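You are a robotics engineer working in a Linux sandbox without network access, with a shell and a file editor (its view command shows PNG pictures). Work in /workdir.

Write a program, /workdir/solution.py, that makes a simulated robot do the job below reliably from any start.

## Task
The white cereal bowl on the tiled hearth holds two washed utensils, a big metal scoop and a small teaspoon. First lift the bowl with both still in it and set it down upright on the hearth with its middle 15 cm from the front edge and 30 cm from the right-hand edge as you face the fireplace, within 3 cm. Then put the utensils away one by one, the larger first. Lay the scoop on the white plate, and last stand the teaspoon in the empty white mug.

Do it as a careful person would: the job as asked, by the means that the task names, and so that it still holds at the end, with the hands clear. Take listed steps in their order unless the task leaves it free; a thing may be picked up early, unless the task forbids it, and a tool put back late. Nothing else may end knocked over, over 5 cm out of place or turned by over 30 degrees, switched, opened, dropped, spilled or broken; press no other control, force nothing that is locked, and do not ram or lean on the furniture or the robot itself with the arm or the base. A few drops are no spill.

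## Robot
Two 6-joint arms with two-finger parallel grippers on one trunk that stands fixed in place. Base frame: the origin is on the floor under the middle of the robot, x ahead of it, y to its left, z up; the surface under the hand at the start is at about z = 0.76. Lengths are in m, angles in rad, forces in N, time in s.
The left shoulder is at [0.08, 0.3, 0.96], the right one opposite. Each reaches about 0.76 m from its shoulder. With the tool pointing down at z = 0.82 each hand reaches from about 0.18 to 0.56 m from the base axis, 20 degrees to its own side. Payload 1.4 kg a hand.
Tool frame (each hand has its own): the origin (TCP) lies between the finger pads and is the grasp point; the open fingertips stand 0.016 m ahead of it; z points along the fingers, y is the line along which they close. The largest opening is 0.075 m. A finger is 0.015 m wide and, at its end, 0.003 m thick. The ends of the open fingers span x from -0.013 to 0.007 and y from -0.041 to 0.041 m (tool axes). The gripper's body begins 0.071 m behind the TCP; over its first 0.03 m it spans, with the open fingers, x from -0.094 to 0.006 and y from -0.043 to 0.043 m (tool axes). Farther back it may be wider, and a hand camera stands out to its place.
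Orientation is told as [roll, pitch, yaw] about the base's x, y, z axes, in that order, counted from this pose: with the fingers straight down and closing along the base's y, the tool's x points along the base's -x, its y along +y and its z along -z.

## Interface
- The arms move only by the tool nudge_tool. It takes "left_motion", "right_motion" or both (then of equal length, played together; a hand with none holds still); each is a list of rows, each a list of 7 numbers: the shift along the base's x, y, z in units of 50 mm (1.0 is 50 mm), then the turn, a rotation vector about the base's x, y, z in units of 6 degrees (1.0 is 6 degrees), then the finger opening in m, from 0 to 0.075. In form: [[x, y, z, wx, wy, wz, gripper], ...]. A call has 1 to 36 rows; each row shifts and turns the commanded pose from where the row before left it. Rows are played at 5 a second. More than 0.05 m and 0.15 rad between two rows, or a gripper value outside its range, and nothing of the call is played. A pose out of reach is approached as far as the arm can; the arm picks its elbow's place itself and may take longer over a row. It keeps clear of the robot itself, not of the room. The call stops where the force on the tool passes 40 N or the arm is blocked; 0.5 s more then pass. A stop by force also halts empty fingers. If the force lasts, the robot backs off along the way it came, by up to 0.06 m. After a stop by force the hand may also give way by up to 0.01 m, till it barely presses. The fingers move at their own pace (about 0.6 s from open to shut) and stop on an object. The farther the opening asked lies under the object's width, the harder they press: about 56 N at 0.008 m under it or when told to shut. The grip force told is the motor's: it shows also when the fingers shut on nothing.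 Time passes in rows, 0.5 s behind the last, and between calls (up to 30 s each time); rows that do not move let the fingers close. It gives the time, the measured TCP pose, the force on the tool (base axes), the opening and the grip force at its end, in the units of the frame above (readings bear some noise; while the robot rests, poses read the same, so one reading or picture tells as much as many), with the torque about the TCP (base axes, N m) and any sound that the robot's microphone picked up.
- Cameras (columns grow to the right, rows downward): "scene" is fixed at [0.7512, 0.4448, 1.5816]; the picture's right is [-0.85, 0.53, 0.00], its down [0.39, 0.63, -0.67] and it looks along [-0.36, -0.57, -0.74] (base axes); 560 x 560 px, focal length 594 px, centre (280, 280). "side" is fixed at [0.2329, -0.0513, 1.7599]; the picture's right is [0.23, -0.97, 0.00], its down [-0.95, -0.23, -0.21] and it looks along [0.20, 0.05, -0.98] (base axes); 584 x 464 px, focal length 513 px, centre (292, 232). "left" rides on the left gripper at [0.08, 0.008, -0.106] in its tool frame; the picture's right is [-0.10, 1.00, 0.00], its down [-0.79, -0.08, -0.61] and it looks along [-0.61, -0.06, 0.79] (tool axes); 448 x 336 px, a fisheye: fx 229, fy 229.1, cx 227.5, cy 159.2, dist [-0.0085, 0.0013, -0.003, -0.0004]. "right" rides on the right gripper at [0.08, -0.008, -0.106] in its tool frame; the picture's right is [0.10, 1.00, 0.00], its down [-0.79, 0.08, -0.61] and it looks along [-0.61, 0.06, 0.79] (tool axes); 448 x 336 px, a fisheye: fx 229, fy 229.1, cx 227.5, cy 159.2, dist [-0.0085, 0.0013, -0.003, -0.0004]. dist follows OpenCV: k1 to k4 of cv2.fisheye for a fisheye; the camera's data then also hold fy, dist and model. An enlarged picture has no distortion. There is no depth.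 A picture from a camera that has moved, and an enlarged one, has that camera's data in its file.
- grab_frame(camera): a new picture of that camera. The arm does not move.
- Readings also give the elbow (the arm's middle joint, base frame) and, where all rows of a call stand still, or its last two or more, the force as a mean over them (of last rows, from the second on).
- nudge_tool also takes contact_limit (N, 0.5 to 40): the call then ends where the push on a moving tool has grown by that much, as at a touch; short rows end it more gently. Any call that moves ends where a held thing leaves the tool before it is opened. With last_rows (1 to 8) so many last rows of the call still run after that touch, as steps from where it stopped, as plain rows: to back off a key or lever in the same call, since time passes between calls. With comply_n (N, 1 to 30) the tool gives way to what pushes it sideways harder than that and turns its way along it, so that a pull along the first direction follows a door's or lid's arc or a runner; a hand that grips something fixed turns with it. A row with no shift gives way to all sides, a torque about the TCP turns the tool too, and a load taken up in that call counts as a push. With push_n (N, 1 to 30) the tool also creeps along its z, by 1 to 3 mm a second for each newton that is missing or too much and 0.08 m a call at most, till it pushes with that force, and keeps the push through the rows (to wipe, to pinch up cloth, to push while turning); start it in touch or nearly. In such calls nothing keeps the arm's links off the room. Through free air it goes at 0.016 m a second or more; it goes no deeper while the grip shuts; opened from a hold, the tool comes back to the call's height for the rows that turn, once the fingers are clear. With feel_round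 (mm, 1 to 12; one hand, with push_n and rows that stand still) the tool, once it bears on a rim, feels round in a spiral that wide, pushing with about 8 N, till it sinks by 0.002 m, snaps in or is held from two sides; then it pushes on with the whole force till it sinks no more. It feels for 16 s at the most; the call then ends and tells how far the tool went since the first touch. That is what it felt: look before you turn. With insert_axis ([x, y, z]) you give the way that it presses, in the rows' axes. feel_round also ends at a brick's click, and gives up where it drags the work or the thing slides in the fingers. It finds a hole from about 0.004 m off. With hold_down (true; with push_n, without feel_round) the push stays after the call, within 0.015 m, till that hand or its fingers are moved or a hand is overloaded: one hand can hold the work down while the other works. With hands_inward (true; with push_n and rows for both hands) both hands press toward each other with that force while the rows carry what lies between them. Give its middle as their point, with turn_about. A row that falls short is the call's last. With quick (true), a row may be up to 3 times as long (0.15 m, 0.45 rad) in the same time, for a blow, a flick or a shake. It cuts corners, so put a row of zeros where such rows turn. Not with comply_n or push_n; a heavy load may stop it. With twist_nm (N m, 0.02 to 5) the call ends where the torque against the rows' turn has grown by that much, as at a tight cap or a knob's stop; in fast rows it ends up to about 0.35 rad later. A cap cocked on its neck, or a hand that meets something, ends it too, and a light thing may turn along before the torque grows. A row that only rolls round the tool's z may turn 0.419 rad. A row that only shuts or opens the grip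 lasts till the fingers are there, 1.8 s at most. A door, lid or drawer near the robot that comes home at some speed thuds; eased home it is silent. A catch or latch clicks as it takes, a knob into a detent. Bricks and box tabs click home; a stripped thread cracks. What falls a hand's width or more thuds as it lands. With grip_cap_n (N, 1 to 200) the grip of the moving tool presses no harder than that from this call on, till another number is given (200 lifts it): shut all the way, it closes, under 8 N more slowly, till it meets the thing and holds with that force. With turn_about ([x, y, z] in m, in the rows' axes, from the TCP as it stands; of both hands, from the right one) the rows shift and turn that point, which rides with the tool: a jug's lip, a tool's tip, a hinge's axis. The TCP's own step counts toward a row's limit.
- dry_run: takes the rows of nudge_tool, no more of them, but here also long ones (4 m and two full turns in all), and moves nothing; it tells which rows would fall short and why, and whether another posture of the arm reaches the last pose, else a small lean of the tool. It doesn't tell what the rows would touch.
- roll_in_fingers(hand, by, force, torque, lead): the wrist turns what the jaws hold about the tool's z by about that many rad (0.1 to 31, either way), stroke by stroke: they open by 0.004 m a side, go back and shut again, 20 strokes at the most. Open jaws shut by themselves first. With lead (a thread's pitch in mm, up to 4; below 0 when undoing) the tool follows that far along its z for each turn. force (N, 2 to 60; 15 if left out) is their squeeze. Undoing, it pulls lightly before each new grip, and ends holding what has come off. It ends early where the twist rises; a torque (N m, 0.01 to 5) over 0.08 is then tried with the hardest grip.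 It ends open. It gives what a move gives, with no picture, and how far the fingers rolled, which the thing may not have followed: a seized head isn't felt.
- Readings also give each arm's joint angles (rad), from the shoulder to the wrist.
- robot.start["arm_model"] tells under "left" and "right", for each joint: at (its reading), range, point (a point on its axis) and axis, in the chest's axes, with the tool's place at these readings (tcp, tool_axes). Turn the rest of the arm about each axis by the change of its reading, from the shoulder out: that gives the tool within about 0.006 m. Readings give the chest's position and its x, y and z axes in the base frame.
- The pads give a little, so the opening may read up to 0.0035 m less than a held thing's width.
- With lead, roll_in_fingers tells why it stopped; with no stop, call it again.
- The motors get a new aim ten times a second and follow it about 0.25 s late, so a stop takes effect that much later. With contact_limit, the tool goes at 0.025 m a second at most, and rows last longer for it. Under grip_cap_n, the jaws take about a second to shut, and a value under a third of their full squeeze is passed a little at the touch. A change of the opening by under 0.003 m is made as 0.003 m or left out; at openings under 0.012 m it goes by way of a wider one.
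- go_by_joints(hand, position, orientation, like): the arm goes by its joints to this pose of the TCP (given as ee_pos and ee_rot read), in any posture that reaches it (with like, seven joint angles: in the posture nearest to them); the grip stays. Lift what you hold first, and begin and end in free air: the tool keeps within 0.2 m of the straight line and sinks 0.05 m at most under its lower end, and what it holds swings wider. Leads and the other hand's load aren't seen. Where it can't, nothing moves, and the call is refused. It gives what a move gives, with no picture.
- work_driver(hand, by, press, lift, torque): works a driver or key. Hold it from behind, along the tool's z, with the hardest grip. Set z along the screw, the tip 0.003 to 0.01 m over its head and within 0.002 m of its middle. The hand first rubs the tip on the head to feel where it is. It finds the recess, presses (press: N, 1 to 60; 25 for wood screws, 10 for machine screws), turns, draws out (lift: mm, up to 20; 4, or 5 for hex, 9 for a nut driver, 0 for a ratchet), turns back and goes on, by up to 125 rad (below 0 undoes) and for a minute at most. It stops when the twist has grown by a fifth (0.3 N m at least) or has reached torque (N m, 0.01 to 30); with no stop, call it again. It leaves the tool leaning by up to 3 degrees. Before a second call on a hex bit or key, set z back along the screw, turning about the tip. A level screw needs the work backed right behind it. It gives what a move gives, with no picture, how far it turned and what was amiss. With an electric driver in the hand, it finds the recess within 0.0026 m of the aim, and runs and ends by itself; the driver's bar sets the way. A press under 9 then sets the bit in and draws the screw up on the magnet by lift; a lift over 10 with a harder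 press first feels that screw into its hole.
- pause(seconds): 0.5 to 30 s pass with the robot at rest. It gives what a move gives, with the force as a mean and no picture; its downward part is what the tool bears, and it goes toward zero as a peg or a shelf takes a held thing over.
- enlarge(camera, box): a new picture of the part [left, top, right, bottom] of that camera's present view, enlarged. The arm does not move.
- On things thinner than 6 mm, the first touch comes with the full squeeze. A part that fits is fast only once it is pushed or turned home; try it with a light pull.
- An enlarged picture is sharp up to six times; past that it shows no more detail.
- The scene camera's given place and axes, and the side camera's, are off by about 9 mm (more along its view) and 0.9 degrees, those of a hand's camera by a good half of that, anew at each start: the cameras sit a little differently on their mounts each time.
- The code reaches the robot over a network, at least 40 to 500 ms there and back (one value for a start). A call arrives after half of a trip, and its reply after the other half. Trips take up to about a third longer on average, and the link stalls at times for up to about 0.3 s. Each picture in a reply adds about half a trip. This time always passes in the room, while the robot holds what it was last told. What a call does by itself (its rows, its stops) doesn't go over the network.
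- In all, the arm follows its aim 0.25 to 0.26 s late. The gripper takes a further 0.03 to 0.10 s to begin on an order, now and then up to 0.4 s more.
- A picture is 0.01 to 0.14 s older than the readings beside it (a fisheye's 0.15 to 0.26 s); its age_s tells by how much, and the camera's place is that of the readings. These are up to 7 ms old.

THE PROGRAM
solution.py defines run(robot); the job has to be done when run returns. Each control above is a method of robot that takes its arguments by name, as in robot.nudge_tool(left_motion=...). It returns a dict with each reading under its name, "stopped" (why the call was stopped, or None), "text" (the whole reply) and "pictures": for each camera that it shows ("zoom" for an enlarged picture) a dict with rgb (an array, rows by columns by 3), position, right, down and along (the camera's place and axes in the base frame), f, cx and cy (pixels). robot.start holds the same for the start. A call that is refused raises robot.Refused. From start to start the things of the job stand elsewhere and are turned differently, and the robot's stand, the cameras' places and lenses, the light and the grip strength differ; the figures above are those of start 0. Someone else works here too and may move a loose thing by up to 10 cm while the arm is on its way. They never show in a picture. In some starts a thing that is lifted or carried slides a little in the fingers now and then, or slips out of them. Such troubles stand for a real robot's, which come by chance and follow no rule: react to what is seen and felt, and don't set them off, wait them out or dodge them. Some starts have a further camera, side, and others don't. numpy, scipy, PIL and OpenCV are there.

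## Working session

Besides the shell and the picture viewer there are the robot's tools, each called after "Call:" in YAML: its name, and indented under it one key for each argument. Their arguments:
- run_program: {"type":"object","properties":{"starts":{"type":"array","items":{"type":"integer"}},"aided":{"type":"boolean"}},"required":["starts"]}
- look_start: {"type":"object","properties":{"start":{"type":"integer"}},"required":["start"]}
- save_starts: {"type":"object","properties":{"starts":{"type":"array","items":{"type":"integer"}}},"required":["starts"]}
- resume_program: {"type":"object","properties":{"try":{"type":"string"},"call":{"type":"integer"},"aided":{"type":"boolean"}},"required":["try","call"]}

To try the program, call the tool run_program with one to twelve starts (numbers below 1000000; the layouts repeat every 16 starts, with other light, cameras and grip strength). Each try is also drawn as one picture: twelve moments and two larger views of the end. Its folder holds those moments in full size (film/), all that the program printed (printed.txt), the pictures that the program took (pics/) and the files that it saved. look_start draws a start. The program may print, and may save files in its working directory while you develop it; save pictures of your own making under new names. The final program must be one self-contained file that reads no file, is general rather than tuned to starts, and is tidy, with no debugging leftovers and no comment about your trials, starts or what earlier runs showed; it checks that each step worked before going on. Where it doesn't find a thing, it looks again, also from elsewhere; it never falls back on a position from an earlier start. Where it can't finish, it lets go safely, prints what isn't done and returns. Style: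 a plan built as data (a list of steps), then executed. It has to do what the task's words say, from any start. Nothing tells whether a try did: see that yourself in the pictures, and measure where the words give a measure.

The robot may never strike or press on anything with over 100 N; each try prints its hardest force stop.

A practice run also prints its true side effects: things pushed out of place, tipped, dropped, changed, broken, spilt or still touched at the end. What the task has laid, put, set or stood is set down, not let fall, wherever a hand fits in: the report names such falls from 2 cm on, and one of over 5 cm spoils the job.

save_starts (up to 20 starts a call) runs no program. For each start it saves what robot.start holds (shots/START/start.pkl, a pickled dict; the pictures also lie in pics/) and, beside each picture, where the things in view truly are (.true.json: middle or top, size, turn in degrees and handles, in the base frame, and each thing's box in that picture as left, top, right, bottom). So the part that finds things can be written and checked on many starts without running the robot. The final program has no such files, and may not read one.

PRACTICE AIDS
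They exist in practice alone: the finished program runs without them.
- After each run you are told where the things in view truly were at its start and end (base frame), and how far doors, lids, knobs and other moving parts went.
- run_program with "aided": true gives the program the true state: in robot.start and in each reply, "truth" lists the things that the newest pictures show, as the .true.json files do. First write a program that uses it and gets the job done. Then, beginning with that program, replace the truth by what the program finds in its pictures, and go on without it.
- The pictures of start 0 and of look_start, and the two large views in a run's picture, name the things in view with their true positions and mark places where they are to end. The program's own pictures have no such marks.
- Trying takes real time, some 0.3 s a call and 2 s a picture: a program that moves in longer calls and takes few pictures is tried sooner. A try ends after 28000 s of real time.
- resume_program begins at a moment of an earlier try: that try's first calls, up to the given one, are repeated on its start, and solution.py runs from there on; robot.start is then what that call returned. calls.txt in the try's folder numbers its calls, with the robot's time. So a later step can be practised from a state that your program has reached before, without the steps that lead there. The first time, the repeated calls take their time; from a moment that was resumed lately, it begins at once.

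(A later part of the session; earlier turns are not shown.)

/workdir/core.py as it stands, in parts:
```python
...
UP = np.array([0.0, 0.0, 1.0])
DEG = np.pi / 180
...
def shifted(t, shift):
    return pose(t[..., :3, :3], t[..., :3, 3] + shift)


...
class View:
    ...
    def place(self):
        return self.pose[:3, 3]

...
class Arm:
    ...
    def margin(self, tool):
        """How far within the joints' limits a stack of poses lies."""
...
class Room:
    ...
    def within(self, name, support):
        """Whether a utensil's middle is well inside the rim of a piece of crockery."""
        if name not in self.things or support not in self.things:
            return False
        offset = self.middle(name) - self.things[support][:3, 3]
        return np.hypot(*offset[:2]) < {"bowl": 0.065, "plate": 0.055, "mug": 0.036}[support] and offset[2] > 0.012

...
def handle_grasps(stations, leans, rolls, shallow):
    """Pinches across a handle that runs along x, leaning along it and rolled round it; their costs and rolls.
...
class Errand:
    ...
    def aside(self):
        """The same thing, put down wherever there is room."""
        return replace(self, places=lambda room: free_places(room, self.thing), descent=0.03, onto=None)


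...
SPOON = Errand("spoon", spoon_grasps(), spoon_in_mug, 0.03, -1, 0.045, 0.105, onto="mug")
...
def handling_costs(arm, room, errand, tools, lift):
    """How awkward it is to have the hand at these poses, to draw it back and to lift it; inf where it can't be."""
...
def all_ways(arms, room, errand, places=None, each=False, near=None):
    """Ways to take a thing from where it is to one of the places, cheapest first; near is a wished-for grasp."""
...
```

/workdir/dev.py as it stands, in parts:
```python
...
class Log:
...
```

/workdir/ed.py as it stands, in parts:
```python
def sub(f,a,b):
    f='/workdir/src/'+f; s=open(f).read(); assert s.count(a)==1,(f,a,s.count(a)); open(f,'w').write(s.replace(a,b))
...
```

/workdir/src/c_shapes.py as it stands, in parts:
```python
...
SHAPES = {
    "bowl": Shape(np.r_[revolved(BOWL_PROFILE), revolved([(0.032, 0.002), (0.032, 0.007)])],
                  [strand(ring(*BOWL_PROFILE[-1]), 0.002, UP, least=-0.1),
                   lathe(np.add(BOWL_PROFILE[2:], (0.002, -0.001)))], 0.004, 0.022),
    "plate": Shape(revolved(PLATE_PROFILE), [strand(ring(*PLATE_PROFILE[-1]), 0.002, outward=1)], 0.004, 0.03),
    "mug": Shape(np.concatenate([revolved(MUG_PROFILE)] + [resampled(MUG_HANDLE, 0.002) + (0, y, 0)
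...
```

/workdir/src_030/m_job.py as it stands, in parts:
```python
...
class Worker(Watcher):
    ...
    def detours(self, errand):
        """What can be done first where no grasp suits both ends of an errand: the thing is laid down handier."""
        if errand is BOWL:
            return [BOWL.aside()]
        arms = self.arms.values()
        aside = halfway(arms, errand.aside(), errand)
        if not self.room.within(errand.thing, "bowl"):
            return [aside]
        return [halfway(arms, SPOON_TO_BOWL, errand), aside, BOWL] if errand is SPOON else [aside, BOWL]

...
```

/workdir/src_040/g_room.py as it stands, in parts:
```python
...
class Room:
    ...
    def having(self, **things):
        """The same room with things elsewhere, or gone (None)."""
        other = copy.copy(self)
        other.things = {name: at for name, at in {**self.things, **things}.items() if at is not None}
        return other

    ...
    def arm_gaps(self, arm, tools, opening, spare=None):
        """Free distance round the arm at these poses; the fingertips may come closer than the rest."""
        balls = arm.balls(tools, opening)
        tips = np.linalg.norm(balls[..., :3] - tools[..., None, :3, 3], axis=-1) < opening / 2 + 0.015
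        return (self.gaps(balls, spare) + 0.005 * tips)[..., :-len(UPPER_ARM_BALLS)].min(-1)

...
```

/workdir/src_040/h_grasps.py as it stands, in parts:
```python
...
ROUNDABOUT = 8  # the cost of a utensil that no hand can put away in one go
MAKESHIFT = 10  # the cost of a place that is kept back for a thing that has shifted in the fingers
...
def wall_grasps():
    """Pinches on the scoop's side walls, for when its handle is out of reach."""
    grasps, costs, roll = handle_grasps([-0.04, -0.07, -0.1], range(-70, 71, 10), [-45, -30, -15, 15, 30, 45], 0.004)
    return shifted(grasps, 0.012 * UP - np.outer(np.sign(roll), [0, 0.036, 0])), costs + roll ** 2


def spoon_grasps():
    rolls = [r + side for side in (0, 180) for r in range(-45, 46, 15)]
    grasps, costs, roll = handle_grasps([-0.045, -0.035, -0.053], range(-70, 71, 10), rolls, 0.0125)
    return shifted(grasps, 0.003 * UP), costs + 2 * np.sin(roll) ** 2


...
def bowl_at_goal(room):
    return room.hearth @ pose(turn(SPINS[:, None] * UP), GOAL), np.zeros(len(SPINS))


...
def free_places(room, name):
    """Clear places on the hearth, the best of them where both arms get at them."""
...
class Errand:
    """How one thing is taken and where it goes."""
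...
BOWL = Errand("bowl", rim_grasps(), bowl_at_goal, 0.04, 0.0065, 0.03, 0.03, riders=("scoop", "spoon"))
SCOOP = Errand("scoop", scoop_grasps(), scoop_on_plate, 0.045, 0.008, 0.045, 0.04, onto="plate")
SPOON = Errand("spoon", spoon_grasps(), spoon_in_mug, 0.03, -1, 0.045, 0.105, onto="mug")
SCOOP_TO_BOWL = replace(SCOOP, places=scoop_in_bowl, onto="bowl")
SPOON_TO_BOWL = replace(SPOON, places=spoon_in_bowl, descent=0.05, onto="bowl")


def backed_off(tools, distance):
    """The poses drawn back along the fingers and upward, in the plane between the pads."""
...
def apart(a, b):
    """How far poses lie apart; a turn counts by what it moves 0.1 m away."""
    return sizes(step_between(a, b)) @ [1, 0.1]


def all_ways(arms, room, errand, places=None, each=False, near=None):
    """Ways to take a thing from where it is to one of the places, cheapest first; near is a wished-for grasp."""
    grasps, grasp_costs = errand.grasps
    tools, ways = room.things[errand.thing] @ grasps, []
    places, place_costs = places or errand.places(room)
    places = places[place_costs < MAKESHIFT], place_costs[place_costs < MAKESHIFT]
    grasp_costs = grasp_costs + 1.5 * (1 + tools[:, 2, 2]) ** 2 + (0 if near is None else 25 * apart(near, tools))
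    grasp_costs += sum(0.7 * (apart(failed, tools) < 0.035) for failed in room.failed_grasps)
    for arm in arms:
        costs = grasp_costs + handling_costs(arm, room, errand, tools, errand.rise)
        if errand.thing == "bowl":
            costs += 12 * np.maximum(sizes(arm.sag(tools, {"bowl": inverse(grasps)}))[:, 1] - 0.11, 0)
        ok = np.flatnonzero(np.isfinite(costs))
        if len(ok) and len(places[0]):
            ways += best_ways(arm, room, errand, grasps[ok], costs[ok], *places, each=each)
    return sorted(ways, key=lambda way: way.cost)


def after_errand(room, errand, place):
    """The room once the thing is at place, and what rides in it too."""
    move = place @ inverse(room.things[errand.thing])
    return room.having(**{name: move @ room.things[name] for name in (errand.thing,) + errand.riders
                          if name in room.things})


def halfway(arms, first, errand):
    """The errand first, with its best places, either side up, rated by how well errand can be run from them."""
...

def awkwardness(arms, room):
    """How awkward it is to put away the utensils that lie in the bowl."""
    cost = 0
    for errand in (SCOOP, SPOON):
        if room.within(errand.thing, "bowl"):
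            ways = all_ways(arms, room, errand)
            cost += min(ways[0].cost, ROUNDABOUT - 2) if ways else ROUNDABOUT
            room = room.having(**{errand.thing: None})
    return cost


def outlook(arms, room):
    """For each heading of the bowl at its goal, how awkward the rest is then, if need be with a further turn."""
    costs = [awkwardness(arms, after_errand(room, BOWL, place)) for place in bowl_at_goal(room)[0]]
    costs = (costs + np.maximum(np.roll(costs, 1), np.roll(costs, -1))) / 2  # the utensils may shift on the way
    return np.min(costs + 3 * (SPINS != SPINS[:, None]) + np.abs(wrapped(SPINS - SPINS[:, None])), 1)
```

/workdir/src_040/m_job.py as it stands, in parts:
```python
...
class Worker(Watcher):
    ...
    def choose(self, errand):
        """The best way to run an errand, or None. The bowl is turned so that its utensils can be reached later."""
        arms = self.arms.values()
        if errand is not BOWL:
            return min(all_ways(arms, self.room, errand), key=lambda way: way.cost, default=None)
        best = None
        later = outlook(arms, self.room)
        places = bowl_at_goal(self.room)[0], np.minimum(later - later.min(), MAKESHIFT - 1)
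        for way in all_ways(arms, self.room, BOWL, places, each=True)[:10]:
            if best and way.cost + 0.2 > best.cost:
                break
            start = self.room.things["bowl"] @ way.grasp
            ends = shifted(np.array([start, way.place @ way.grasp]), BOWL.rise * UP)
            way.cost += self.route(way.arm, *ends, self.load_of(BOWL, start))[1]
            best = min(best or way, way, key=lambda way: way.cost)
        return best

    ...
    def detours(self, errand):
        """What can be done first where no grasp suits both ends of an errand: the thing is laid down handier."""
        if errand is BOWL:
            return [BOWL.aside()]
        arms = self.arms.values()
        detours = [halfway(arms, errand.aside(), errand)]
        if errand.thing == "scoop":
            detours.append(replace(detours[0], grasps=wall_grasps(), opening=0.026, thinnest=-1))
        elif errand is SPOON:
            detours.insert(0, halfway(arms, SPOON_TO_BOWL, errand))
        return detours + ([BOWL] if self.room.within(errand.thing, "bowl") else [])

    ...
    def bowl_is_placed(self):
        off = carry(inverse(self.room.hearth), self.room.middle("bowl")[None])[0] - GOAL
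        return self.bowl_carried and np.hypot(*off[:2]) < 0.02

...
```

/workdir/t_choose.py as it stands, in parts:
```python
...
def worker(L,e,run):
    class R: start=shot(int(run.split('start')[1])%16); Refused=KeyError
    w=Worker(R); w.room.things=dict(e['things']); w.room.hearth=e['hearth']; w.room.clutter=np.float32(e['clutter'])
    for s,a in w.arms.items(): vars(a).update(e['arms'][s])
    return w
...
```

View /workdir/runs/040_start131/film.png

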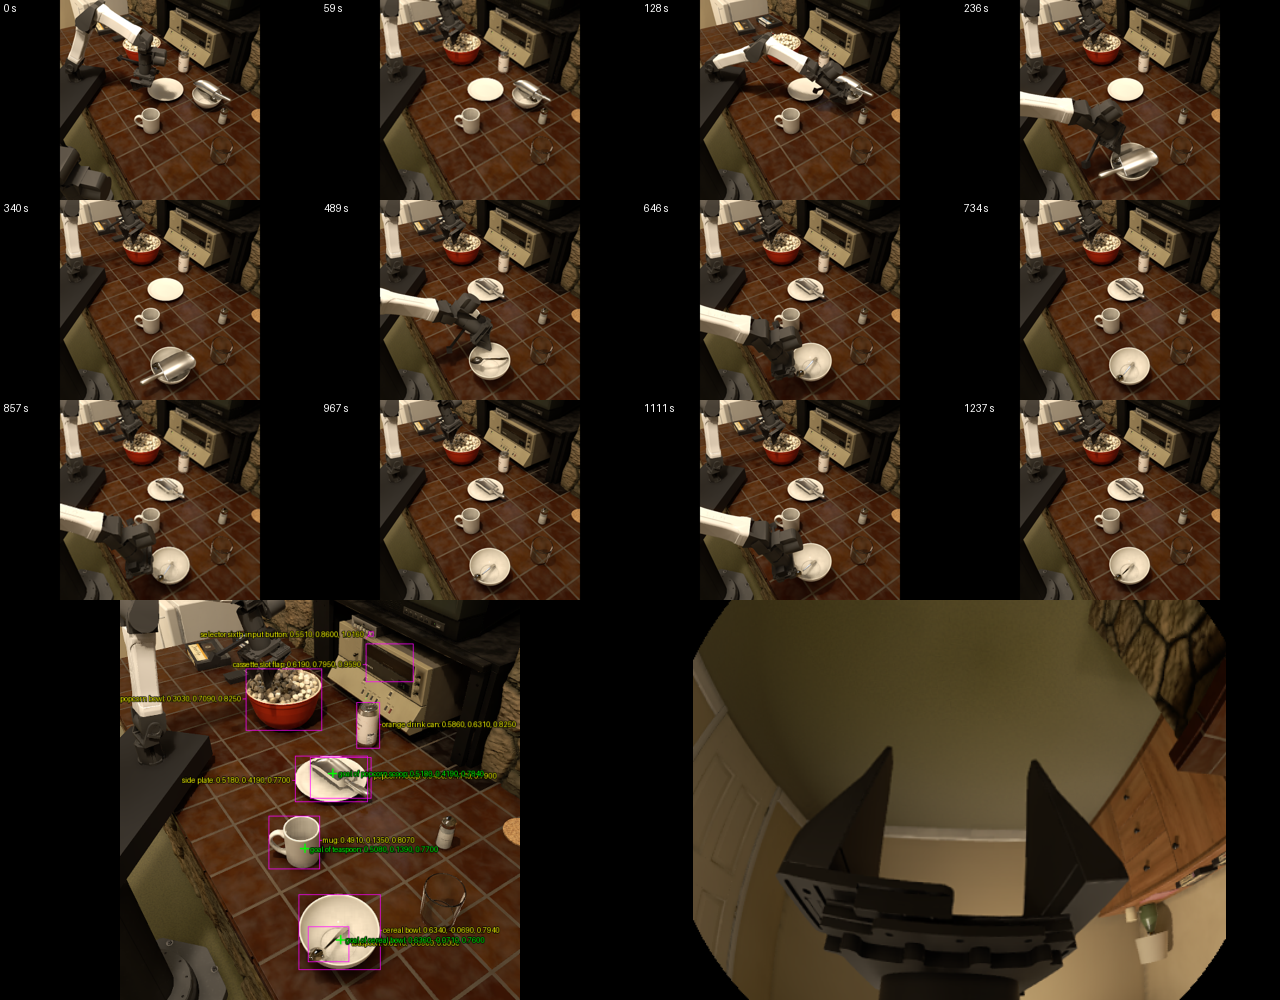

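```bash
cd /workdir; cat > t_neck.py <<'E'
from t_choose import *
run=sys.argv[1]; L=Log(run)
ch=[(k,e) for k,e in enumerate(L.log) if e['tag']=='choose']
for k,e in ch: print(k,end=' ')
k,e=ch[int(sys.argv[2])]
w=worker(L,e,run); r=w.room; arms=w.arms.values()
print(r.things['spoon'])
print(SHAPES['spoon'].balls)
rolls = [r_ + side for side in (0, 180) for r_ in range(-45, 46, 15)]
for st in [-0.045,-0.03,-0.015,0,0.015,0.025,0.045]:
    g,c,roll=handle_grasps([st], range(-70, 71, 10), rolls, 0.0125)
    er=replace(SPOON.aside(),grasps=(shifted(g,0.003*UP),c+2*np.sin(roll)**2),opening=0.03 if st<0.03 else 0.045)
    t=time.time(); ws=all_ways(arms,r,er); print(st,[(x.arm.side,round(x.cost,2)) for x in ws[:1]],time.time()-t)
    ws=all_ways(arms,r,replace(SPOON,grasps=er.grasps)); print('    mug',[(x.arm.side,round(x.cost,2)) for x in ws[:1]])
E
OMP_NUM_THREADS=1 python t_neck.py 040_start131 10; cat src/c_shapes.py | sed -n 60,166p
```

```text
28 75 118 153 223 224 225 226 273 297 298 299 300 336 337 338 339 371 372 373 374 413 414 415 416 452 453 454 455 492 493 494 495 542 543 544 545 583 584 585 586 [[-0.269 -0.95  -0.16   0.627]
 [-0.914  0.304 -0.269 -0.097]
 [ 0.304  0.074 -0.95   0.81 ]
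 [ 0.     0.     0.     1.   ]]
[[-0.07  -0.001  0.003  0.001]
 [-0.07   0.     0.003  0.001]
 [-0.063 -0.004  0.003  0.001]
 [-0.063  0.     0.003  0.001]
 [-0.055 -0.004  0.003  0.001]
 [-0.055  0.     0.003  0.001]
 [-0.047 -0.004  0.003  0.001]
 [-0.047  0.     0.003  0.001]
 [-0.039 -0.003  0.003  0.001]
 [-0.039  0.     0.003  0.001]
 [-0.031 -0.003  0.004  0.001]
 [-0.031  0.     0.004  0.001]
 [-0.023 -0.003  0.004  0.001]
 [-0.023  0.     0.004  0.001]
 [-0.015 -0.003  0.005  0.001]
 [-0.015  0.     0.005  0.001]
 [-0.007 -0.002  0.005  0.001]
 [-0.007  0.     0.005  0.001]
 [ 0.001 -0.002  0.006  0.001]
 [ 0.001  0.     0.006  0.001]
 [ 0.009 -0.002  0.005  0.001]
 [ 0.009  0.     0.005  0.001]
 [ 0.017 -0.002  0.005  0.001]
 [ 0.017  0.     0.005  0.001]
 [ 0.031 -0.009  0.002  0.001]
 [ 0.031 -0.004 -0.     0.001]
 [ 0.025 -0.003  0.003  0.001]
 [ 0.031  0.    -0.001  0.001]
 [ 0.025  0.     0.003  0.001]
 [ 0.031  0.009  0.002  0.001]
 [ 0.034 -0.008 -0.001  0.001]
 [ 0.032 -0.01   0.002  0.001]
 [ 0.032 -0.007 -0.     0.001]
 [ 0.032  0.    -0.002  0.001]
 [ 0.034  0.008 -0.001  0.001]
 [ 0.032  0.009  0.001  0.001]
 [ 0.042 -0.012 -0.001  0.001]
 [ 0.042 -0.014  0.001  0.001]
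 [ 0.042 -0.008 -0.003  0.001]
 [ 0.042  0.    -0.005  0.001]
 [ 0.042  0.01  -0.002  0.001]
 [ 0.042  0.014  0.001  0.001]
 [ 0.049 -0.011 -0.001  0.001]
 [ 0.049 -0.013  0.001  0.001]
 [ 0.049 -0.008 -0.003  0.001]
 [ 0.049  0.    -0.005  0.001]
 [ 0.049  0.01  -0.002  0.001]
 [ 0.049  0.013  0.001  0.001]
 [ 0.057 -0.01  -0.001  0.001]
 [ 0.057 -0.012  0.001  0.001]
 [ 0.057 -0.007 -0.002  0.001]
 [ 0.063 -0.008  0.     0.001]
 [ 0.057  0.    -0.004  0.001]
 [ 0.063  0.008  0.     0.001]
 [ 0.057  0.008 -0.002  0.001]
 [ 0.057  0.012  0.001  0.001]
 [ 0.064 -0.006 -0.     0.001]
 [ 0.064 -0.008  0.001  0.001]
 [ 0.064  0.    -0.001  0.001]
 [ 0.064  0.007  0.     0.001]]
-0.045 [] 0.06008028984069824
    mug []
-0.03 [] 0.06228303909301758
    mug []
-0.015 [] 0.06246805191040039
    mug []
0 [] 0.06407570838928223
    mug []
0.015 [] 0.06396341323852539
    mug []
0.025 [] 0.07147049903869629
    mug []
0.045 [] 0.06065702438354492
    mug []
    CELL, RANGE = 0.002, 0.07

    def __init__(self, surface, outline, thickness, spacing):
        self.surface, self.outline = surface, np.concatenate(outline)
        self.length = self.outline[:, -1].sum()
        self.middle = (surface.min(0) + surface.max(0)) / 2
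        self.low = surface.min(0) - self.RANGE
        empty = np.ones(((surface.max(0) + self.RANGE - self.low) / self.CELL).astype(int) + 2, bool)
        empty[tuple(np.rint((surface - self.low) / self.CELL).astype(int).T)] = False
        self.table = (ndimage.distance_transform_edt(empty) * self.CELL - thickness / 2).astype(np.float32)
        _, picks = np.unique(np.floor(surface / spacing), axis=0, return_index=True)
        self.balls = np.c_[surface[picks], np.full(len(picks), thickness / 2)]

    def distance(self, at, points):
        return table_values(self.table, ((points - at[:3, 3]) @ at[:3, :3] - self.low) / self.CELL)

    def contour(self, eyes, every):
        """Points, directions and seen lengths of the outline's pieces, from eyes in the thing's frame."""
        pieces = np.split(self.outline[::every], [3, 6, 7, 8, 9, 12, 13], 1)
        middle, way, radius, growth, side, facing, least, length = pieces
        far = np.linalg.norm(middle - eyes[:, None], axis=-1, keepdims=True)
        sight = (middle - eyes[:, None]) / far
        cosine = np.sum(sight * way, -1, keepdims=True)
        sine = np.sqrt(np.maximum(1 - cosine ** 2, 1e-6))
        lengthwise = (way - cosine * sight) / sine
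        back = -radius / far
        along = (-growth - back * cosine) / sine
        rest = 1 - back ** 2 - along ** 2
        normal = back * sight + along * lengthwise + side * np.sqrt(np.abs(rest)) * np.cross(sight, lengthwise)
        shows = (rest > 0) & (np.sum(facing * np.where(radius > 0, normal, -sight), -1, keepdims=True) > least)
        return middle + radius * normal, np.cross(sight, normal), (every * length * sine * shows)[..., 0]


# Crockery: the origin is under the middle, the profile runs through the middle of the wall.
BOWL_PROFILE = [(0, 0.007), (0.033, 0.007), (0.045, 0.015), (0.056, 0.026), (0.064, 0.04), (0.07, 0.054),
                (0.073, 0.066)]
PLATE_PROFILE = [(0, 0.007), (0.064, 0.007), (0.08, 0.012), (0.098, 0.018)]
MUG_PROFILE = [(0, 0.006), (0.037, 0.006), (0.0375, 0.093)]
GLASS_PROFILE = [(0, 0.002), (0.034, 0.002), (0.039, 0.091)]
SHAKER_PROFILE = [(0, 0.002), (0.019, 0.002), (0.016, 0.055), (0.014, 0.08), (0, 0.086)]
MUG_HANDLE = [(0.038, 0, 0.078), (0.058, 0, 0.081), (0.071, 0, 0.067), (0.071, 0, 0.046), (0.057, 0, 0.029),
              (0.038, 0, 0.024)]

# Scoop: the origin is where the handle meets the back plate, x runs along the handle, z to the open side.
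SCOOP_SECTIONS = np.array(  # x, half width, height of the edge, height of the keel
    [(0, 0.0353, 0.012, -0.018), (-0.03, 0.0372, 0.015, -0.016), (-0.06, 0.0375, 0.0163, -0.0145),
     (-0.08, 0.0372, 0.0155, -0.013), (-0.1, 0.0353, 0.012, -0.012), (-0.113, 0.032, 0.007, -0.010),
     (-0.123, 0.0245, 0.002, -0.008), (-0.13, 0.013, -0.003, -0.007), (-0.133, 0, -0.006, -0.006)])
SCOOP_HANDLE = np.array([(0, 0.008), (0.018, 0.007), (0.04, 0.008), (0.06, 0.0095), (0.074, 0.0097),
                         (0.082, 0.0075), (0.087, 0)])  # x, radius

# Teaspoon: the origin is its middle, x runs toward the hollow's tip, z to the hollow's open side.
SPOON_SECTIONS = np.array(  # x, half width, height
    [(-0.07, 0.001, 0.003), (-0.066, 0.0042, 0.003), (-0.055, 0.0042, 0.0025), (-0.03, 0.0031, 0.004),
     (0, 0.0021, 0.0058), (0.016, 0.0015, 0.005), (0.025, 0.003, 0.0026), (0.033, 0.011, 0.0015),
     (0.044, 0.0143, 0.0005), (0.056, 0.0121, 0.0006), (0.0665, 0.007, 0.0008), (0.07, 0, 0.0015)])


def scoop_surface():
    arc = np.linspace(0, np.pi, 60)
    parts = [revolved(SCOOP_HANDLE[:, ::-1])[:, [2, 0, 1]]]
    for x, width, edge, keel in resampled(SCOOP_SECTIONS, 0.002):
        parts.append(np.c_[0 * arc + x, width * np.cos(arc), edge + (keel - edge) * np.sin(arc) ** 0.8])
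    back = parts[1]
    return np.concatenate(parts + [back[0] * UP + (back - back[0] * UP) * k for k in np.linspace(0, 1, 16)])


def spoon_surface():
    across = np.linspace(-1, 1, 15)
    return np.concatenate([np.c_[0 * across + x, width * across,
                                 height - max(0, width - 0.005) * 0.7 * (1 - across ** 2)]
                           for x, width, height in resampled(SPOON_SECTIONS, 0.002)])


def scoop_outline():
    x, width, edge, keel = SCOOP_SECTIONS.T
    arc = np.linspace(0, np.pi, 30)
    back = np.c_[0 * arc, width[0] * np.cos(arc), edge[0] + (keel - edge)[0] * np.sin(arc) ** 0.8]
    return [strand(np.c_[x, side * width, edge], facing=(0, side, 1), least=-1) for side in (1, -1)] + [
        strand(back[[0, -1]]), strand(back, facing=(1, 0, -1), least=-0.65),
        strand(np.c_[x, 0 * x, keel + width][:4], width[:4], -UP), lathe(SCOOP_HANDLE[:, ::-1], np.eye(3)[0])]


def spoon_outline():
    x, width, height = SPOON_SECTIONS[6:].T
    keel = height - np.maximum(width - 0.005, 0) * 0.7 + 0.001
    return [strand(SPOON_SECTIONS * [1, side, 1]) for side in (1, -1)] + [
        strand(np.c_[x, 0 * x, keel], 0.001, -UP, least=0.85)]


SHAPES = {
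    "bowl": Shape(np.r_[revolved(BOWL_PROFILE), revolved([(0.032, 0.002), (0.032, 0.007)])],
                  [strand(ring(*BOWL_PROFILE[-1]), 0.002, UP, least=-0.1),
                   lathe(np.add(BOWL_PROFILE[2:], (0.002, -0.001)))], 0.004, 0.022),
    "plate": Shape(revolved(PLATE_PROFILE), [strand(ring(*PLATE_PROFILE[-1]), 0.002, outward=1)], 0.004, 0.03),
    "mug": Shape(np.concatenate([revolved(MUG_PROFILE)] + [resampled(MUG_HANDLE, 0.002) + (0, y, 0)
                                                           for y in (-0.005, 0, 0.005)]),
                 [strand(ring(0.038, 0.094), 0.002), lathe([(0.0383, 0.005), (0.04, 0.093)]),
                  strand(ring(0.0373, 0.002), outward=1), strand(np.array(MUG_HANDLE), 0.0065)], 0.005, 0.02),
    "glass": Shape(revolved(GLASS_PROFILE), [strand(ring(*GLASS_PROFILE[-1])), strand(ring(*GLASS_PROFILE[1])),
                                             lathe(GLASS_PROFILE[1:])], 0.004, 0.02),
    "shaker": Shape(revolved(SHAKER_PROFILE),
                    [lathe([(0.0178, 0.004), (0.0162, 0.051)]), strand(ring(0.0178, 0.004), outward=1),
                     strand(ring(0.016, 0.068), outward=1), strand(ring(0.0158, 0.08))], 0.004, 0.012),
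    "scoop": Shape(scoop_surface(), scoop_outline(), 0.002, 0.014),
    "spoon": Shape(spoon_surface(), spoon_outline(), 0.002, 0.008),
}
```

```bash
cd /workdir; cat src/g_room.py; cat > t_neck2.py <<'E'
from t_choose import *
run=sys.argv[1]; L=Log(run)
ch=[(k,e) for k,e in enumerate(L.log) if e['tag']=='choose']
k,e=ch[int(sys.argv[2])]
w=worker(L,e,run); r=w.room; arms=w.arms.values()
print(r.things['bowl'][:3,3])
rolls = [r_ + side for side in (0, 180) for r_ in range(-45, 46, 15)]
for st in [-0.045,-0.03,-0.015,0,0.015,0.025,0.045]:
    g,c,roll=handle_grasps([st], range(-70, 71, 10), rolls, 0.0125)
    tools=r.things['spoon']@shifted(g,0.003*UP)
    for a in arms:
        m=a.margin(tools); ok=(m>0.08)&(tools[:,2,2]<0.35)
        gaps=r.arm_gaps(a,tools[ok],0.03) if ok.any() else np.array([-1])
        g2=r.having(spoon=None).arm_gaps(a,tools[ok],0.03) if ok.any() else np.array([-1])
        g3=r.arm_gaps(a,tools[ok],0.02) if ok.any() else np.array([-1])
        print(st,a.side,ok.sum(),gaps.max(),g2.max(),g3.max(), np.isfinite(handling_costs(a,r,SPOON,tools,0.045)).sum())
E
OMP_NUM_THREADS=1 python t_neck2.py 040_start131 10
```

```text
# ---------------------------------------------------------------------------------------- room to move

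LEVEL = 0.76
TRUNK = np.array([(-0.15, -0.42, 0), (0.12, 0.42, 0.88)])
SAFE = 0.03  # distance to keep on the way
BARRED = 20  # the cost of what must not be done


class Room:
    """What is known to stand on the hearth: the job's things, and whatever else as a table of distances."""

    LOW, HIGH, CELL = np.array([0.0, -0.8, LEVEL]), np.array([1.15, 0.8, LEVEL + 0.4]), 0.01

    def __init__(self):
        self.things, self.hearth, self.failed_grasps = {}, None, []
        self.clutter = np.ones((2, 2, 2), np.float32)

    def having(self, **things):
        """The same room with things elsewhere, or gone (None)."""
        other = copy.copy(self)
        other.things = {name: at for name, at in {**self.things, **things}.items() if at is not None}
        return other

    def middle(self, name):
        return carry(self.things[name], SHAPES[name].middle[None])[0]

    def within(self, name, support):
        """Whether a utensil's middle is well inside the rim of a piece of crockery."""
        if name not in self.things or support not in self.things:
            return False
        offset = self.middle(name) - self.things[support][:3, 3]
        return np.hypot(*offset[:2]) < {"bowl": 0.065, "plate": 0.055, "mug": 0.036}[support] and offset[2] > 0.012

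    def gaps(self, balls, spare=None, floor=True):
        """Free distance round each ball; spare holds balls of the other arm."""
        points = balls[..., :3]
        gaps = np.linalg.norm(points - np.clip(points, *TRUNK), axis=-1)
        if floor:
            gaps = np.minimum(gaps, points[..., 2] - LEVEL)
        gaps = np.minimum(gaps, table_values(self.clutter, (points - self.LOW) / self.CELL))
        for name, at in self.things.items():
            gaps = np.minimum(gaps, SHAPES[name].distance(at, points))
        if spare is not None:
            gaps = np.minimum(gaps, cKDTree(spare[:, :3]).query(points, distance_upper_bound=0.2)[0] - 0.07)
        return gaps - balls[..., 3]

    def arm_gaps(self, arm, tools, opening, spare=None):
        """Free distance round the arm at these poses; the fingertips may come closer than the rest."""
        balls = arm.balls(tools, opening)
        tips = np.linalg.norm(balls[..., :3] - tools[..., None, :3, 3], axis=-1) < opening / 2 + 0.015
        return (self.gaps(balls, spare) + 0.005 * tips)[..., :-len(UPPER_ARM_BALLS)].min(-1)

    def load_gaps(self, tools, load, floor=True):
        """Free distance round the things that a hand carries (name: pose in the tool frame)."""
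        gaps = np.ones(tools.shape[:-2])
        for name, held in load.items():
            balls = SHAPES[name].balls
            middles = carry(tools @ held, balls[:, :3])
            cover = np.concatenate([middles, 0 * middles[..., :1] + balls[:, 3:]], -1)
            gaps = np.minimum(gaps, self.gaps(cover, floor=floor).min(-1))
        return gaps


def ground(points, things, wider=0.0):
    """Height of what lies under these points: hearth, plate or bowl, the last two so much wider."""
    height = np.full(points.shape[:-1], LEVEL)
    for name, profile in (("plate", PLATE_PROFILE), ("bowl", BOWL_PROFILE)):
        if name in things:
            radius, top = np.array(profile).T
            local = (points - things[name][:3, 3]) @ things[name][:3, :3]
            out = np.hypot(local[..., 0], local[..., 1])
            above = np.interp(out, radius, top + 0.002) - local[..., 2]
            height = np.where(out < radius[-1] + wider, np.maximum(height, points[..., 2] + above), height)
    return height


def path_risks(paths, gaps):
    """How badly paths keep their distance, wherever their ends allow it; BARRED or more if they come too close."""
    steps = np.linalg.norm(np.diff(paths[..., :3, 3], axis=1), axis=-1)
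    run = np.concatenate([0 * steps[:, :1], np.cumsum(steps, 1)], 1)
    wanted = np.minimum(gaps[:, :1] + 0.15 * run, gaps[:, -1:] + 0.15 * (run[:, -1:] - run))
    lack = np.maximum(np.minimum(wanted, SAFE) - gaps, 0).max(1)
    return 60 * lack + 3000 * lack ** 2 + BARRED * (np.minimum(wanted - 0.006, SAFE / 2) > gaps).any(1)


def free_route(arm, room, start, end, load, spare):
    """A path on which the joints run evenly from start to end, with a detour if need be; and its cost."""
    first, last = arm.link.joints(arm.reading_for(np.array([start, end])))[0]
    low = np.minimum.reduce([arm.link.low + 0.08, first, last])
    high = np.maximum.reduce([arm.link.high - 0.08, first, last])
    share = np.linspace(0, 1, 31)[:, None]
    rng = np.random.default_rng(0)
    best = None, np.inf
    for size in (0.25, 0.5, 0.9, 0.5, 0.9):
        detours = size * rng.normal(size=(60, 2, 1, 6)) * rng.uniform(0, 1, (60, 1, 1, 1)) * [0.5, 1, 1, 1, 1, 0.7]
        detours[:12] = 0
        detours[:12, 0, 0, 1] = -size * np.linspace(0, 1.5, 12)
        joints = np.clip(first + share * (last - first) + detours[:, 0] * np.sin(np.pi * share) ** 0.8
                         + 0.4 * detours[:, 1] * np.sin(2 * np.pi * share), low, high)
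        reads = arm.link.tool(joints)
        paths = arm.truly(reads)
        gaps = np.minimum(room.arm_gaps(arm, paths, arm.opening, spare), room.load_gaps(paths, load))
        astray = np.abs(arm.link.joints(reads)[0] - joints).max((1, 2)) > 0.05
        astray |= joints[..., 2].min(1) < min(LEAST_BEND, first[2], last[2]) - 0.05
        costs = path_risks(paths, gaps) + np.linalg.norm(detours, axis=(1, 3))[:, 0] + BARRED * astray
        best = min(best, (paths[costs.argmin()], costs.min()), key=lambda pair: pair[1])
        if best[1] < 2 * size:
            break
    return best


def level_route(arm, room, start, end, load, spare):
    """A path that keeps the bowl level, as low and straight as the room allows; and its cost."""
    middle = pose(np.eye(3), load["bowl"][:3, 3])
    share = np.linspace(0, 1, 31)[:, None]
    travel = np.clip((share - 0.07) / 0.86, 0, 1)
    once, twice, axes = np.sin(np.pi * travel), np.sin(2 * np.pi * travel), np.eye(6)
    bends = np.array([np.clip(np.minimum(share, 1 - share) / 0.2, 0, 1) * axes[2], once * axes[0], once * axes[1],
                      once * axes[5], twice * axes[0], twice * axes[1]])
    whole = step_between(start @ middle, end @ middle)

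    def paths_for(detours, way):
        steps = travel * way + np.tensordot(np.c_[np.abs(detours[:, 0]), detours[:, 1:]], bends, 1)
        return nudged(start @ middle, steps) @ inverse(middle)

    def costs_of(detours, way):
        paths = paths_for(detours, way)
        margins = arm.margin(paths)
        short = min(0.05, margins[0, 0] - 0.03, margins[0, -1] - 0.03) - margins.min(1)
        short = np.maximum(short, np.abs(np.diff(arm.link.joints(paths)[0], axis=1)).max((1, 2)) - 0.5)
        costs, ok = 2 * BARRED + short, short < 0
        if ok.any():
            gaps = np.minimum(room.arm_gaps(arm, paths[ok], 0.01, spare), room.load_gaps(paths[ok], load, floor=False))
            costs[ok] = path_risks(paths[ok], gaps)
        return costs + np.abs(detours) @ [70, 1.5, 1.5, 0.3, 2, 2]

    rough = combinations([0, 0.04, 0.08], [-0.12, -0.06, 0, 0.06], [-0.1, -0.05, 0, 0.05, 0.1], [-0.6, 0, 0.6], 0, 0)
    best = None, np.inf
    for way in [whole, whole - 2 * np.pi * np.sign(whole[5]) * axes[5]][:1 + (abs(whole[5]) > 2.2)]:
        detour, top = climb(lambda detours: -costs_of(detours, way), rough[costs_of(rough, way).argmin()],
                            [0.015, 0.02, 0.02, 0.25, 0.015, 0.015], rounds=3, crowd=48)
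        best = min(best, (paths_for(detour[None], way)[0], -top), key=lambda pair: pair[1])
    return best
[ 0.641 -0.088  0.76 ]
-0.045 left 16 -0.006527864063158631 -0.006527864063158631 -0.006527864063158631 0
-0.045 right 35 -0.0015108744278550142 -0.0015108744278550142 0.0026204995214939124 0
-0.03 left 12 -0.009171572853811085 -0.009171572853811085 -0.009171572853811085 0
-0.03 right 37 0.00354992888122797 0.00354992888122797 0.006976176157593727 0
-0.015 left 12 -0.00852786406315863 -0.00852786406315863 -0.004282202165573835 0
-0.015 right 41 0.0010996685475111005 0.0010996685475111005 0.004330303624272346 0
0 left 11 -0.006675444602966308 -0.006675444602966308 -0.0020455485805869096 0
0 right 44 0.004492422342300415 0.004492422342300415 0.008976176157593727 0
0.015 left 10 -0.004999999947845935 -0.004999999947845935 -0.0026076948866248124 0
0.015 right 47 0.003000000104308129 0.003000000104308129 0.005204650349915027 0
0.025 left 10 -0.0037537885271012785 -0.0037537885271012785 0.001000000104308129 0
0.025 right 49 0.004000000432133674 0.004000000432133674 0.003999999888241291 1
0.045 left 9 -0.003999999947845936 -0.003999999947845936 0.0001655246689915655 0
0.045 right 55 0.0018989794664084911 0.0018989794664084911 0.0008284270772710442 0
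```

```bash
cd /workdir; cat > /tmp/e.py <<'E'
from ed import *
sub('h_grasps.py','''def spoon_grasps():
    rolls = [r + side for side in (0, 180) for r in range(-45, 46, 15)]
    grasps, costs, roll = handle_grasps([-0.045, -0.035, -0.053], range(-70, 71, 10), rolls, 0.0125)
''','''def spoon_grasps(*stations):
    rolls = [r + side for side in (0, 180) for r in range(-45, 46, 15)]
    grasps, costs, roll = handle_grasps(stations, range(-70, 71, 10), rolls, 0.0125)
''')
sub('h_grasps.py','''SPOON = Errand("spoon", spoon_grasps(), spoon_in_mug''','''SPOON = Errand("spoon", spoon_grasps(-0.045, -0.035, -0.053), spoon_in_mug''')
sub('h_grasps.py','''SPOON_TO_BOWL = replace(SPOON, places=spoon_in_bowl, descent=0.05, onto="bowl")
''','''SPOON_TO_BOWL = replace(SPOON, places=spoon_in_bowl, descent=0.05, onto="bowl")
LAST_RESORT = {"scoop": dict(grasps=wall_grasps(), opening=0.026, thinnest=-1),
               "spoon": dict(grasps=spoon_grasps(-0.02, -0.035, -0.005, 0.01, 0.022), opening=0.02)}
''')
sub('h_grasps.py','''def awkwardness(arms, room):
    """How awkward it is to put away the utensils that lie in the bowl."""
    cost = 0
    for errand in (SCOOP, SPOON):
        if room.within(errand.thing, "bowl"):
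            ways = all_ways(arms, room, errand)
            cost += min(ways[0].cost, ROUNDABOUT - 2) if ways else ROUNDABOUT
''','''def out_of_reach(arms, room, errand):
    tools = room.things[errand.thing] @ errand.grasps[0]
    return all(np.isinf(handling_costs(arm, room, errand, tools, errand.rise)).all() for arm in arms)


def awkwardness(arms, room):
    """How awkward it is to put away the utensils that lie in the bowl."""
    cost = 0
    for errand in (SCOOP, SPOON):
        if room.within(errand.thing, "bowl"):
            ways = all_ways(arms, room, errand)
            cost += min(ways[0].cost, ROUNDABOUT - 2) if ways else ROUNDABOUT
            if not ways and out_of_reach(arms, room, errand):
                cost += 2 + 5 * out_of_reach(arms, room, replace(errand, **LAST_RESORT[errand.thing]))
''')
sub('m_job.py','''        detours = [halfway(arms, errand.aside(), errand)]
        if errand.thing == "scoop":
            detours.append(replace(detours[0], grasps=wall_grasps(), opening=0.026, thinnest=-1))
        elif errand is SPOON:
''','''        aside = halfway(arms, errand.aside(), errand)
        detours = [aside, replace(aside, **LAST_RESORT[errand.thing])]
        if errand is SPOON:
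''')
sub('m_job.py','''        later = outlook(arms, self.room)
        places = bowl_at_goal(self.room)[0], np.minimum(later - later.min(), MAKESHIFT - 1)
''','''        goals, later = bowl_at_goal(self.room)[0], outlook(arms, self.room)
        if self.bowl_is_placed():
            later[apart(self.room.things["bowl"], goals) < 0.06] = later.max() + MAKESHIFT
        places = goals, np.minimum(later - later.min(), MAKESHIFT - 1)
''')
E
python /tmp/e.py; python build.py dbg.py; cat > t_det.py <<'E'
from t_choose import *
run=sys.argv[1]; L=Log(run)
ch=[(k,e) for k,e in enumerate(L.log) if e['tag']=='choose']
for n in sys.argv[2:]:
  k,e=ch[int(n)]
  w=worker(L,e,run); r=w.room; arms=w.arms.values(); w.bowl_carried=True
  print(k,'bowl hd %.0f'%(np.arctan2(*r.things['bowl'][1::-1,0])/DEG))
  t=time.time(); print(np.array([awkwardness(arms, after_errand(r, BOWL, p)) for p in bowl_at_goal(r)[0]]).round(1),time.time()-t)
  for er in [SPOON]+w.detours(SPOON):
    t=time.time(); x=w.choose(er); print(x and (x.arm.side,round(x.cost,2),x.grasp[:3,3],np.arctan2(*x.place[1::-1,0])/DEG,x.place[:3,3]),time.time()-t)
E
OMP_NUM_THREADS=1 python t_det.py 040_start131 4 10 14 18
```

```text
223 bowl hd -120
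[8.  8.  8.  8.  8.  8.  3.2 3.8 3.4 1.7 1.6 1.7 2.3 3.6 8.  8.  8.  2.9 4.2 4.1 4.8 8.  8.  8. ] 1.0960948467254639
None 0.0193936824798584
None 1.603489875793457
None 5.2043821811676025
None 5.115814685821533
('right', np.float64(4.17), array([-0.041, -0.054,  0.054]), np.float64(-29.999999999999996), array([ 0.638, -0.083,  0.76 ])) 1.7630188465118408
298 bowl hd -45
[ 8  8  8  8  8  8 10 10 10 10 10 10 10 10  8  8 10 10 10 10 10 10 10  8] 1.1435716152191162
None 0.014961719512939453
None 1.623551607131958
None 5.069914102554321
None 5.0714123249053955
('right', np.float64(0.55), array([-0.031, -0.062,  0.055]), np.float64(-89.99999999999999), array([ 0.638, -0.083,  0.76 ])) 1.7897405624389648
337 bowl hd -45
[ 8  8  8  8  8  8 10 10 10 10 10 10 10 10  8  8  8 10 10 10 10  8 10 10] 1.0983991622924805
None 0.017848491668701172
None 1.7671735286712646
None 5.14972448348999
None 5.066655874252319
('right', np.float64(0.55), array([-0.031, -0.062,  0.055]), np.float64(-89.99999999999999), array([ 0.638, -0.083,  0.76 ])) 1.7573468685150146
372 bowl hd -45
[ 8  8  8  8  8  8 10 10 10 10 10 10 10 10  8  8  8 10 10 10 10 10 10 10] 1.1140506267547607
None 0.017131328582763672
None 1.6779649257659912
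None 4.93758487701416
None 4.994208812713623
('right', np.float64(0.55), array([-0.031, -0.062,  0.055]), np.float64(-89.99999999999999), array([ 0.638, -0.083,  0.76 ])) 1.756915807723999
```

```bash
cd /workdir; cat > /tmp/e.py <<'E'
from ed import *
sub('m_job.py','''        detours = [aside, replace(aside, **LAST_RESORT[errand.thing])]
''','''        detours = [aside] + [replace(each, **LAST_RESORT[errand.thing]) for each in (aside, errand.aside())]
''')
sub('h_grasps.py','''    places, place_costs = places or errand.places(room)
    places = places[place_costs < MAKESHIFT], place_costs[place_costs < MAKESHIFT]
''','''    if out_of_reach(arms, room, errand):
        return []
    places, place_costs = places or errand.places(room)
    places = places[place_costs < MAKESHIFT], place_costs[place_costs < MAKESHIFT]
''')
E
echo skip; cat > /tmp/e.py <<'E'
from ed import *
sub('m_job.py','''        detours = [aside, replace(aside, **LAST_RESORT[errand.thing])]
''','''        detours = [aside] + [replace(each, **LAST_RESORT[errand.thing]) for each in (aside, errand.aside())]
''')
E
python /tmp/e.py; python build.py dbg.py;OMP_NUM_THREADS=1 python t_det.py 040_start131 4 10 14 18
```

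```text
skip
223 bowl hd -120
[8.  8.  8.  8.  8.  8.  3.2 3.8 3.4 1.7 1.6 1.7 2.3 3.6 8.  8.  8.  2.9 4.2 4.1 4.8 8.  8.  8. ] 1.0695199966430664
None 0.017736196517944336
None 1.561298131942749
None 4.954635858535767
None 4.953919410705566
None 0.25728392601013184
('right', np.float64(4.17), array([-0.041, -0.054,  0.054]), np.float64(-29.999999999999996), array([ 0.638, -0.083,  0.76 ])) 1.6754348278045654
298 bowl hd -45
[ 8  8  8  8  8  8 10 10 10 10 10 10 10 10  8  8 10 10 10 10 10 10 10  8] 1.0971095561981201
None 0.014906644821166992
None 1.587857961654663
None 4.727225065231323
None 4.62712836265564
None 0.10452651977539062
('right', np.float64(0.55), array([-0.031, -0.062,  0.055]), np.float64(-89.99999999999999), array([ 0.638, -0.083,  0.76 ])) 1.644104242324829
337 bowl hd -45
[ 8  8  8  8  8  8 10 10 10 10 10 10 10 10  8  8  8 10 10 10 10  8 10 10] 1.0486338138580322
None 0.01714158058166504
None 1.6408162117004395
None 4.811210632324219
None 4.867492198944092
None 0.11993718147277832
('right', np.float64(0.55), array([-0.031, -0.062,  0.055]), np.float64(-89.99999999999999), array([ 0.638, -0.083,  0.76 ])) 1.6116859912872314
372 bowl hd -45
[ 8  8  8  8  8  8 10 10 10 10 10 10 10 10  8  8  8 10 10 10 10 10 10 10] 1.0543196201324463
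None 0.016408205032348633
None 1.5588123798370361
None 4.7647833824157715
None 4.868507623672485
None 0.11131024360656738
('right', np.float64(0.55), array([-0.031, -0.062,  0.055]), np.float64(-89.99999999999999), array([ 0.638, -0.083,  0.76 ])) 1.685964584350586
```

```bash
cd /workdir; cat > /tmp/e.py <<'E'
from ed import *
sub('m_job.py','''        detours = [aside] + [replace(each, **LAST_RESORT[errand.thing]) for each in (aside, errand.aside())]
''','''        detours = [aside, replace(aside, **LAST_RESORT[errand.thing]), anyhow(errand)]
''')
sub('h_grasps.py','''def out_of_reach(''','''def anyhow(errand):
    """The utensil taken wherever the fingers get at it, and laid on the hearth as well as that allows."""
    def places(room):
        poses, costs = free_places(room, errand.thing)
        return poses, costs / 3
    return replace(errand.aside(), places=places, **LAST_RESORT[errand.thing])


def out_of_reach(''')
sub('h_grasps.py','''                cost += 2 + 5 * out_of_reach(arms, room, replace(errand, **LAST_RESORT[errand.thing]))''','''                cost += 2 + 5 * out_of_reach(arms, room, anyhow(errand))''')
E
python /tmp/e.py; python build.py dbg.py;OMP_NUM_THREADS=1 python t_det.py 040_start131 4 10 14 18
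```

```text
223 bowl hd -120
[8.  8.  8.  8.  8.  8.  3.2 3.8 3.4 1.7 1.6 1.7 2.3 3.6 8.  8.  8.  2.9 4.2 4.1 4.8 8.  8.  8. ] 1.0124337673187256
None 0.016286373138427734
None 1.4307708740234375
None 4.599967002868652
None 4.73182225227356
('left', np.float64(7.91), array([ 0.003, -0.007,  0.01 ]), np.float64(-150.0), array([ 0.5  , -0.   ,  0.769])) 1.1879208087921143
('right', np.float64(4.17), array([-0.041, -0.054,  0.054]), np.float64(-29.999999999999996), array([ 0.638, -0.083,  0.76 ])) 1.6278278827667236
298 bowl hd -45
[ 8  8  8  8  8  8 10 10 10 10 10 10 10 10  8  8 10 10 10 10 10 10 10  8] 1.0288550853729248
None 0.013767480850219727
None 1.5136830806732178
None 4.839033842086792
None 4.9273481369018555
('right', np.float64(9.09), array([ 0.018,  0.005, -0.005]), np.float64(-180.0), array([ 0.5  , -0.   ,  0.774])) 0.18019604682922363
('right', np.float64(0.55), array([-0.031, -0.062,  0.055]), np.float64(-89.99999999999999), array([ 0.638, -0.083,  0.76 ])) 1.695115327835083
337 bowl hd -45
[ 8  8  8  8  8  8 10 10 10 10 10 10 10 10  8  8  8 10 10 10 10  8 10 10] 1.0621435642242432
None 0.017956256866455078
None 1.665198802947998
None 4.901120901107788
None 4.957026720046997
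('right', np.float64(9.41), array([ 0.03 ,  0.005, -0.005]), np.float64(-180.0), array([ 0.5  , -0.   ,  0.774])) 0.14649367332458496
('right', np.float64(0.55), array([-0.031, -0.062,  0.055]), np.float64(-89.99999999999999), array([ 0.638, -0.083,  0.76 ])) 1.7571735382080078
372 bowl hd -45
[ 8  8  8  8  8  8 10 10 10 10 10 10 10 10  8  8  8 10 10 10 10 10 10 10] 1.14131498336792
None 0.017695188522338867
None 1.7487552165985107
None 5.079781532287598
None 5.065985918045044
('right', np.float64(9.17), array([ 0.001,  0.005, -0.006]), np.float64(119.99999999999999), array([ 0.45, -0.05,  0.77])) 0.13697314262390137
('right', np.float64(0.55), array([-0.031, -0.062,  0.055]), np.float64(-89.99999999999999), array([ 0.638, -0.083,  0.76 ])) 1.861400842666626
```

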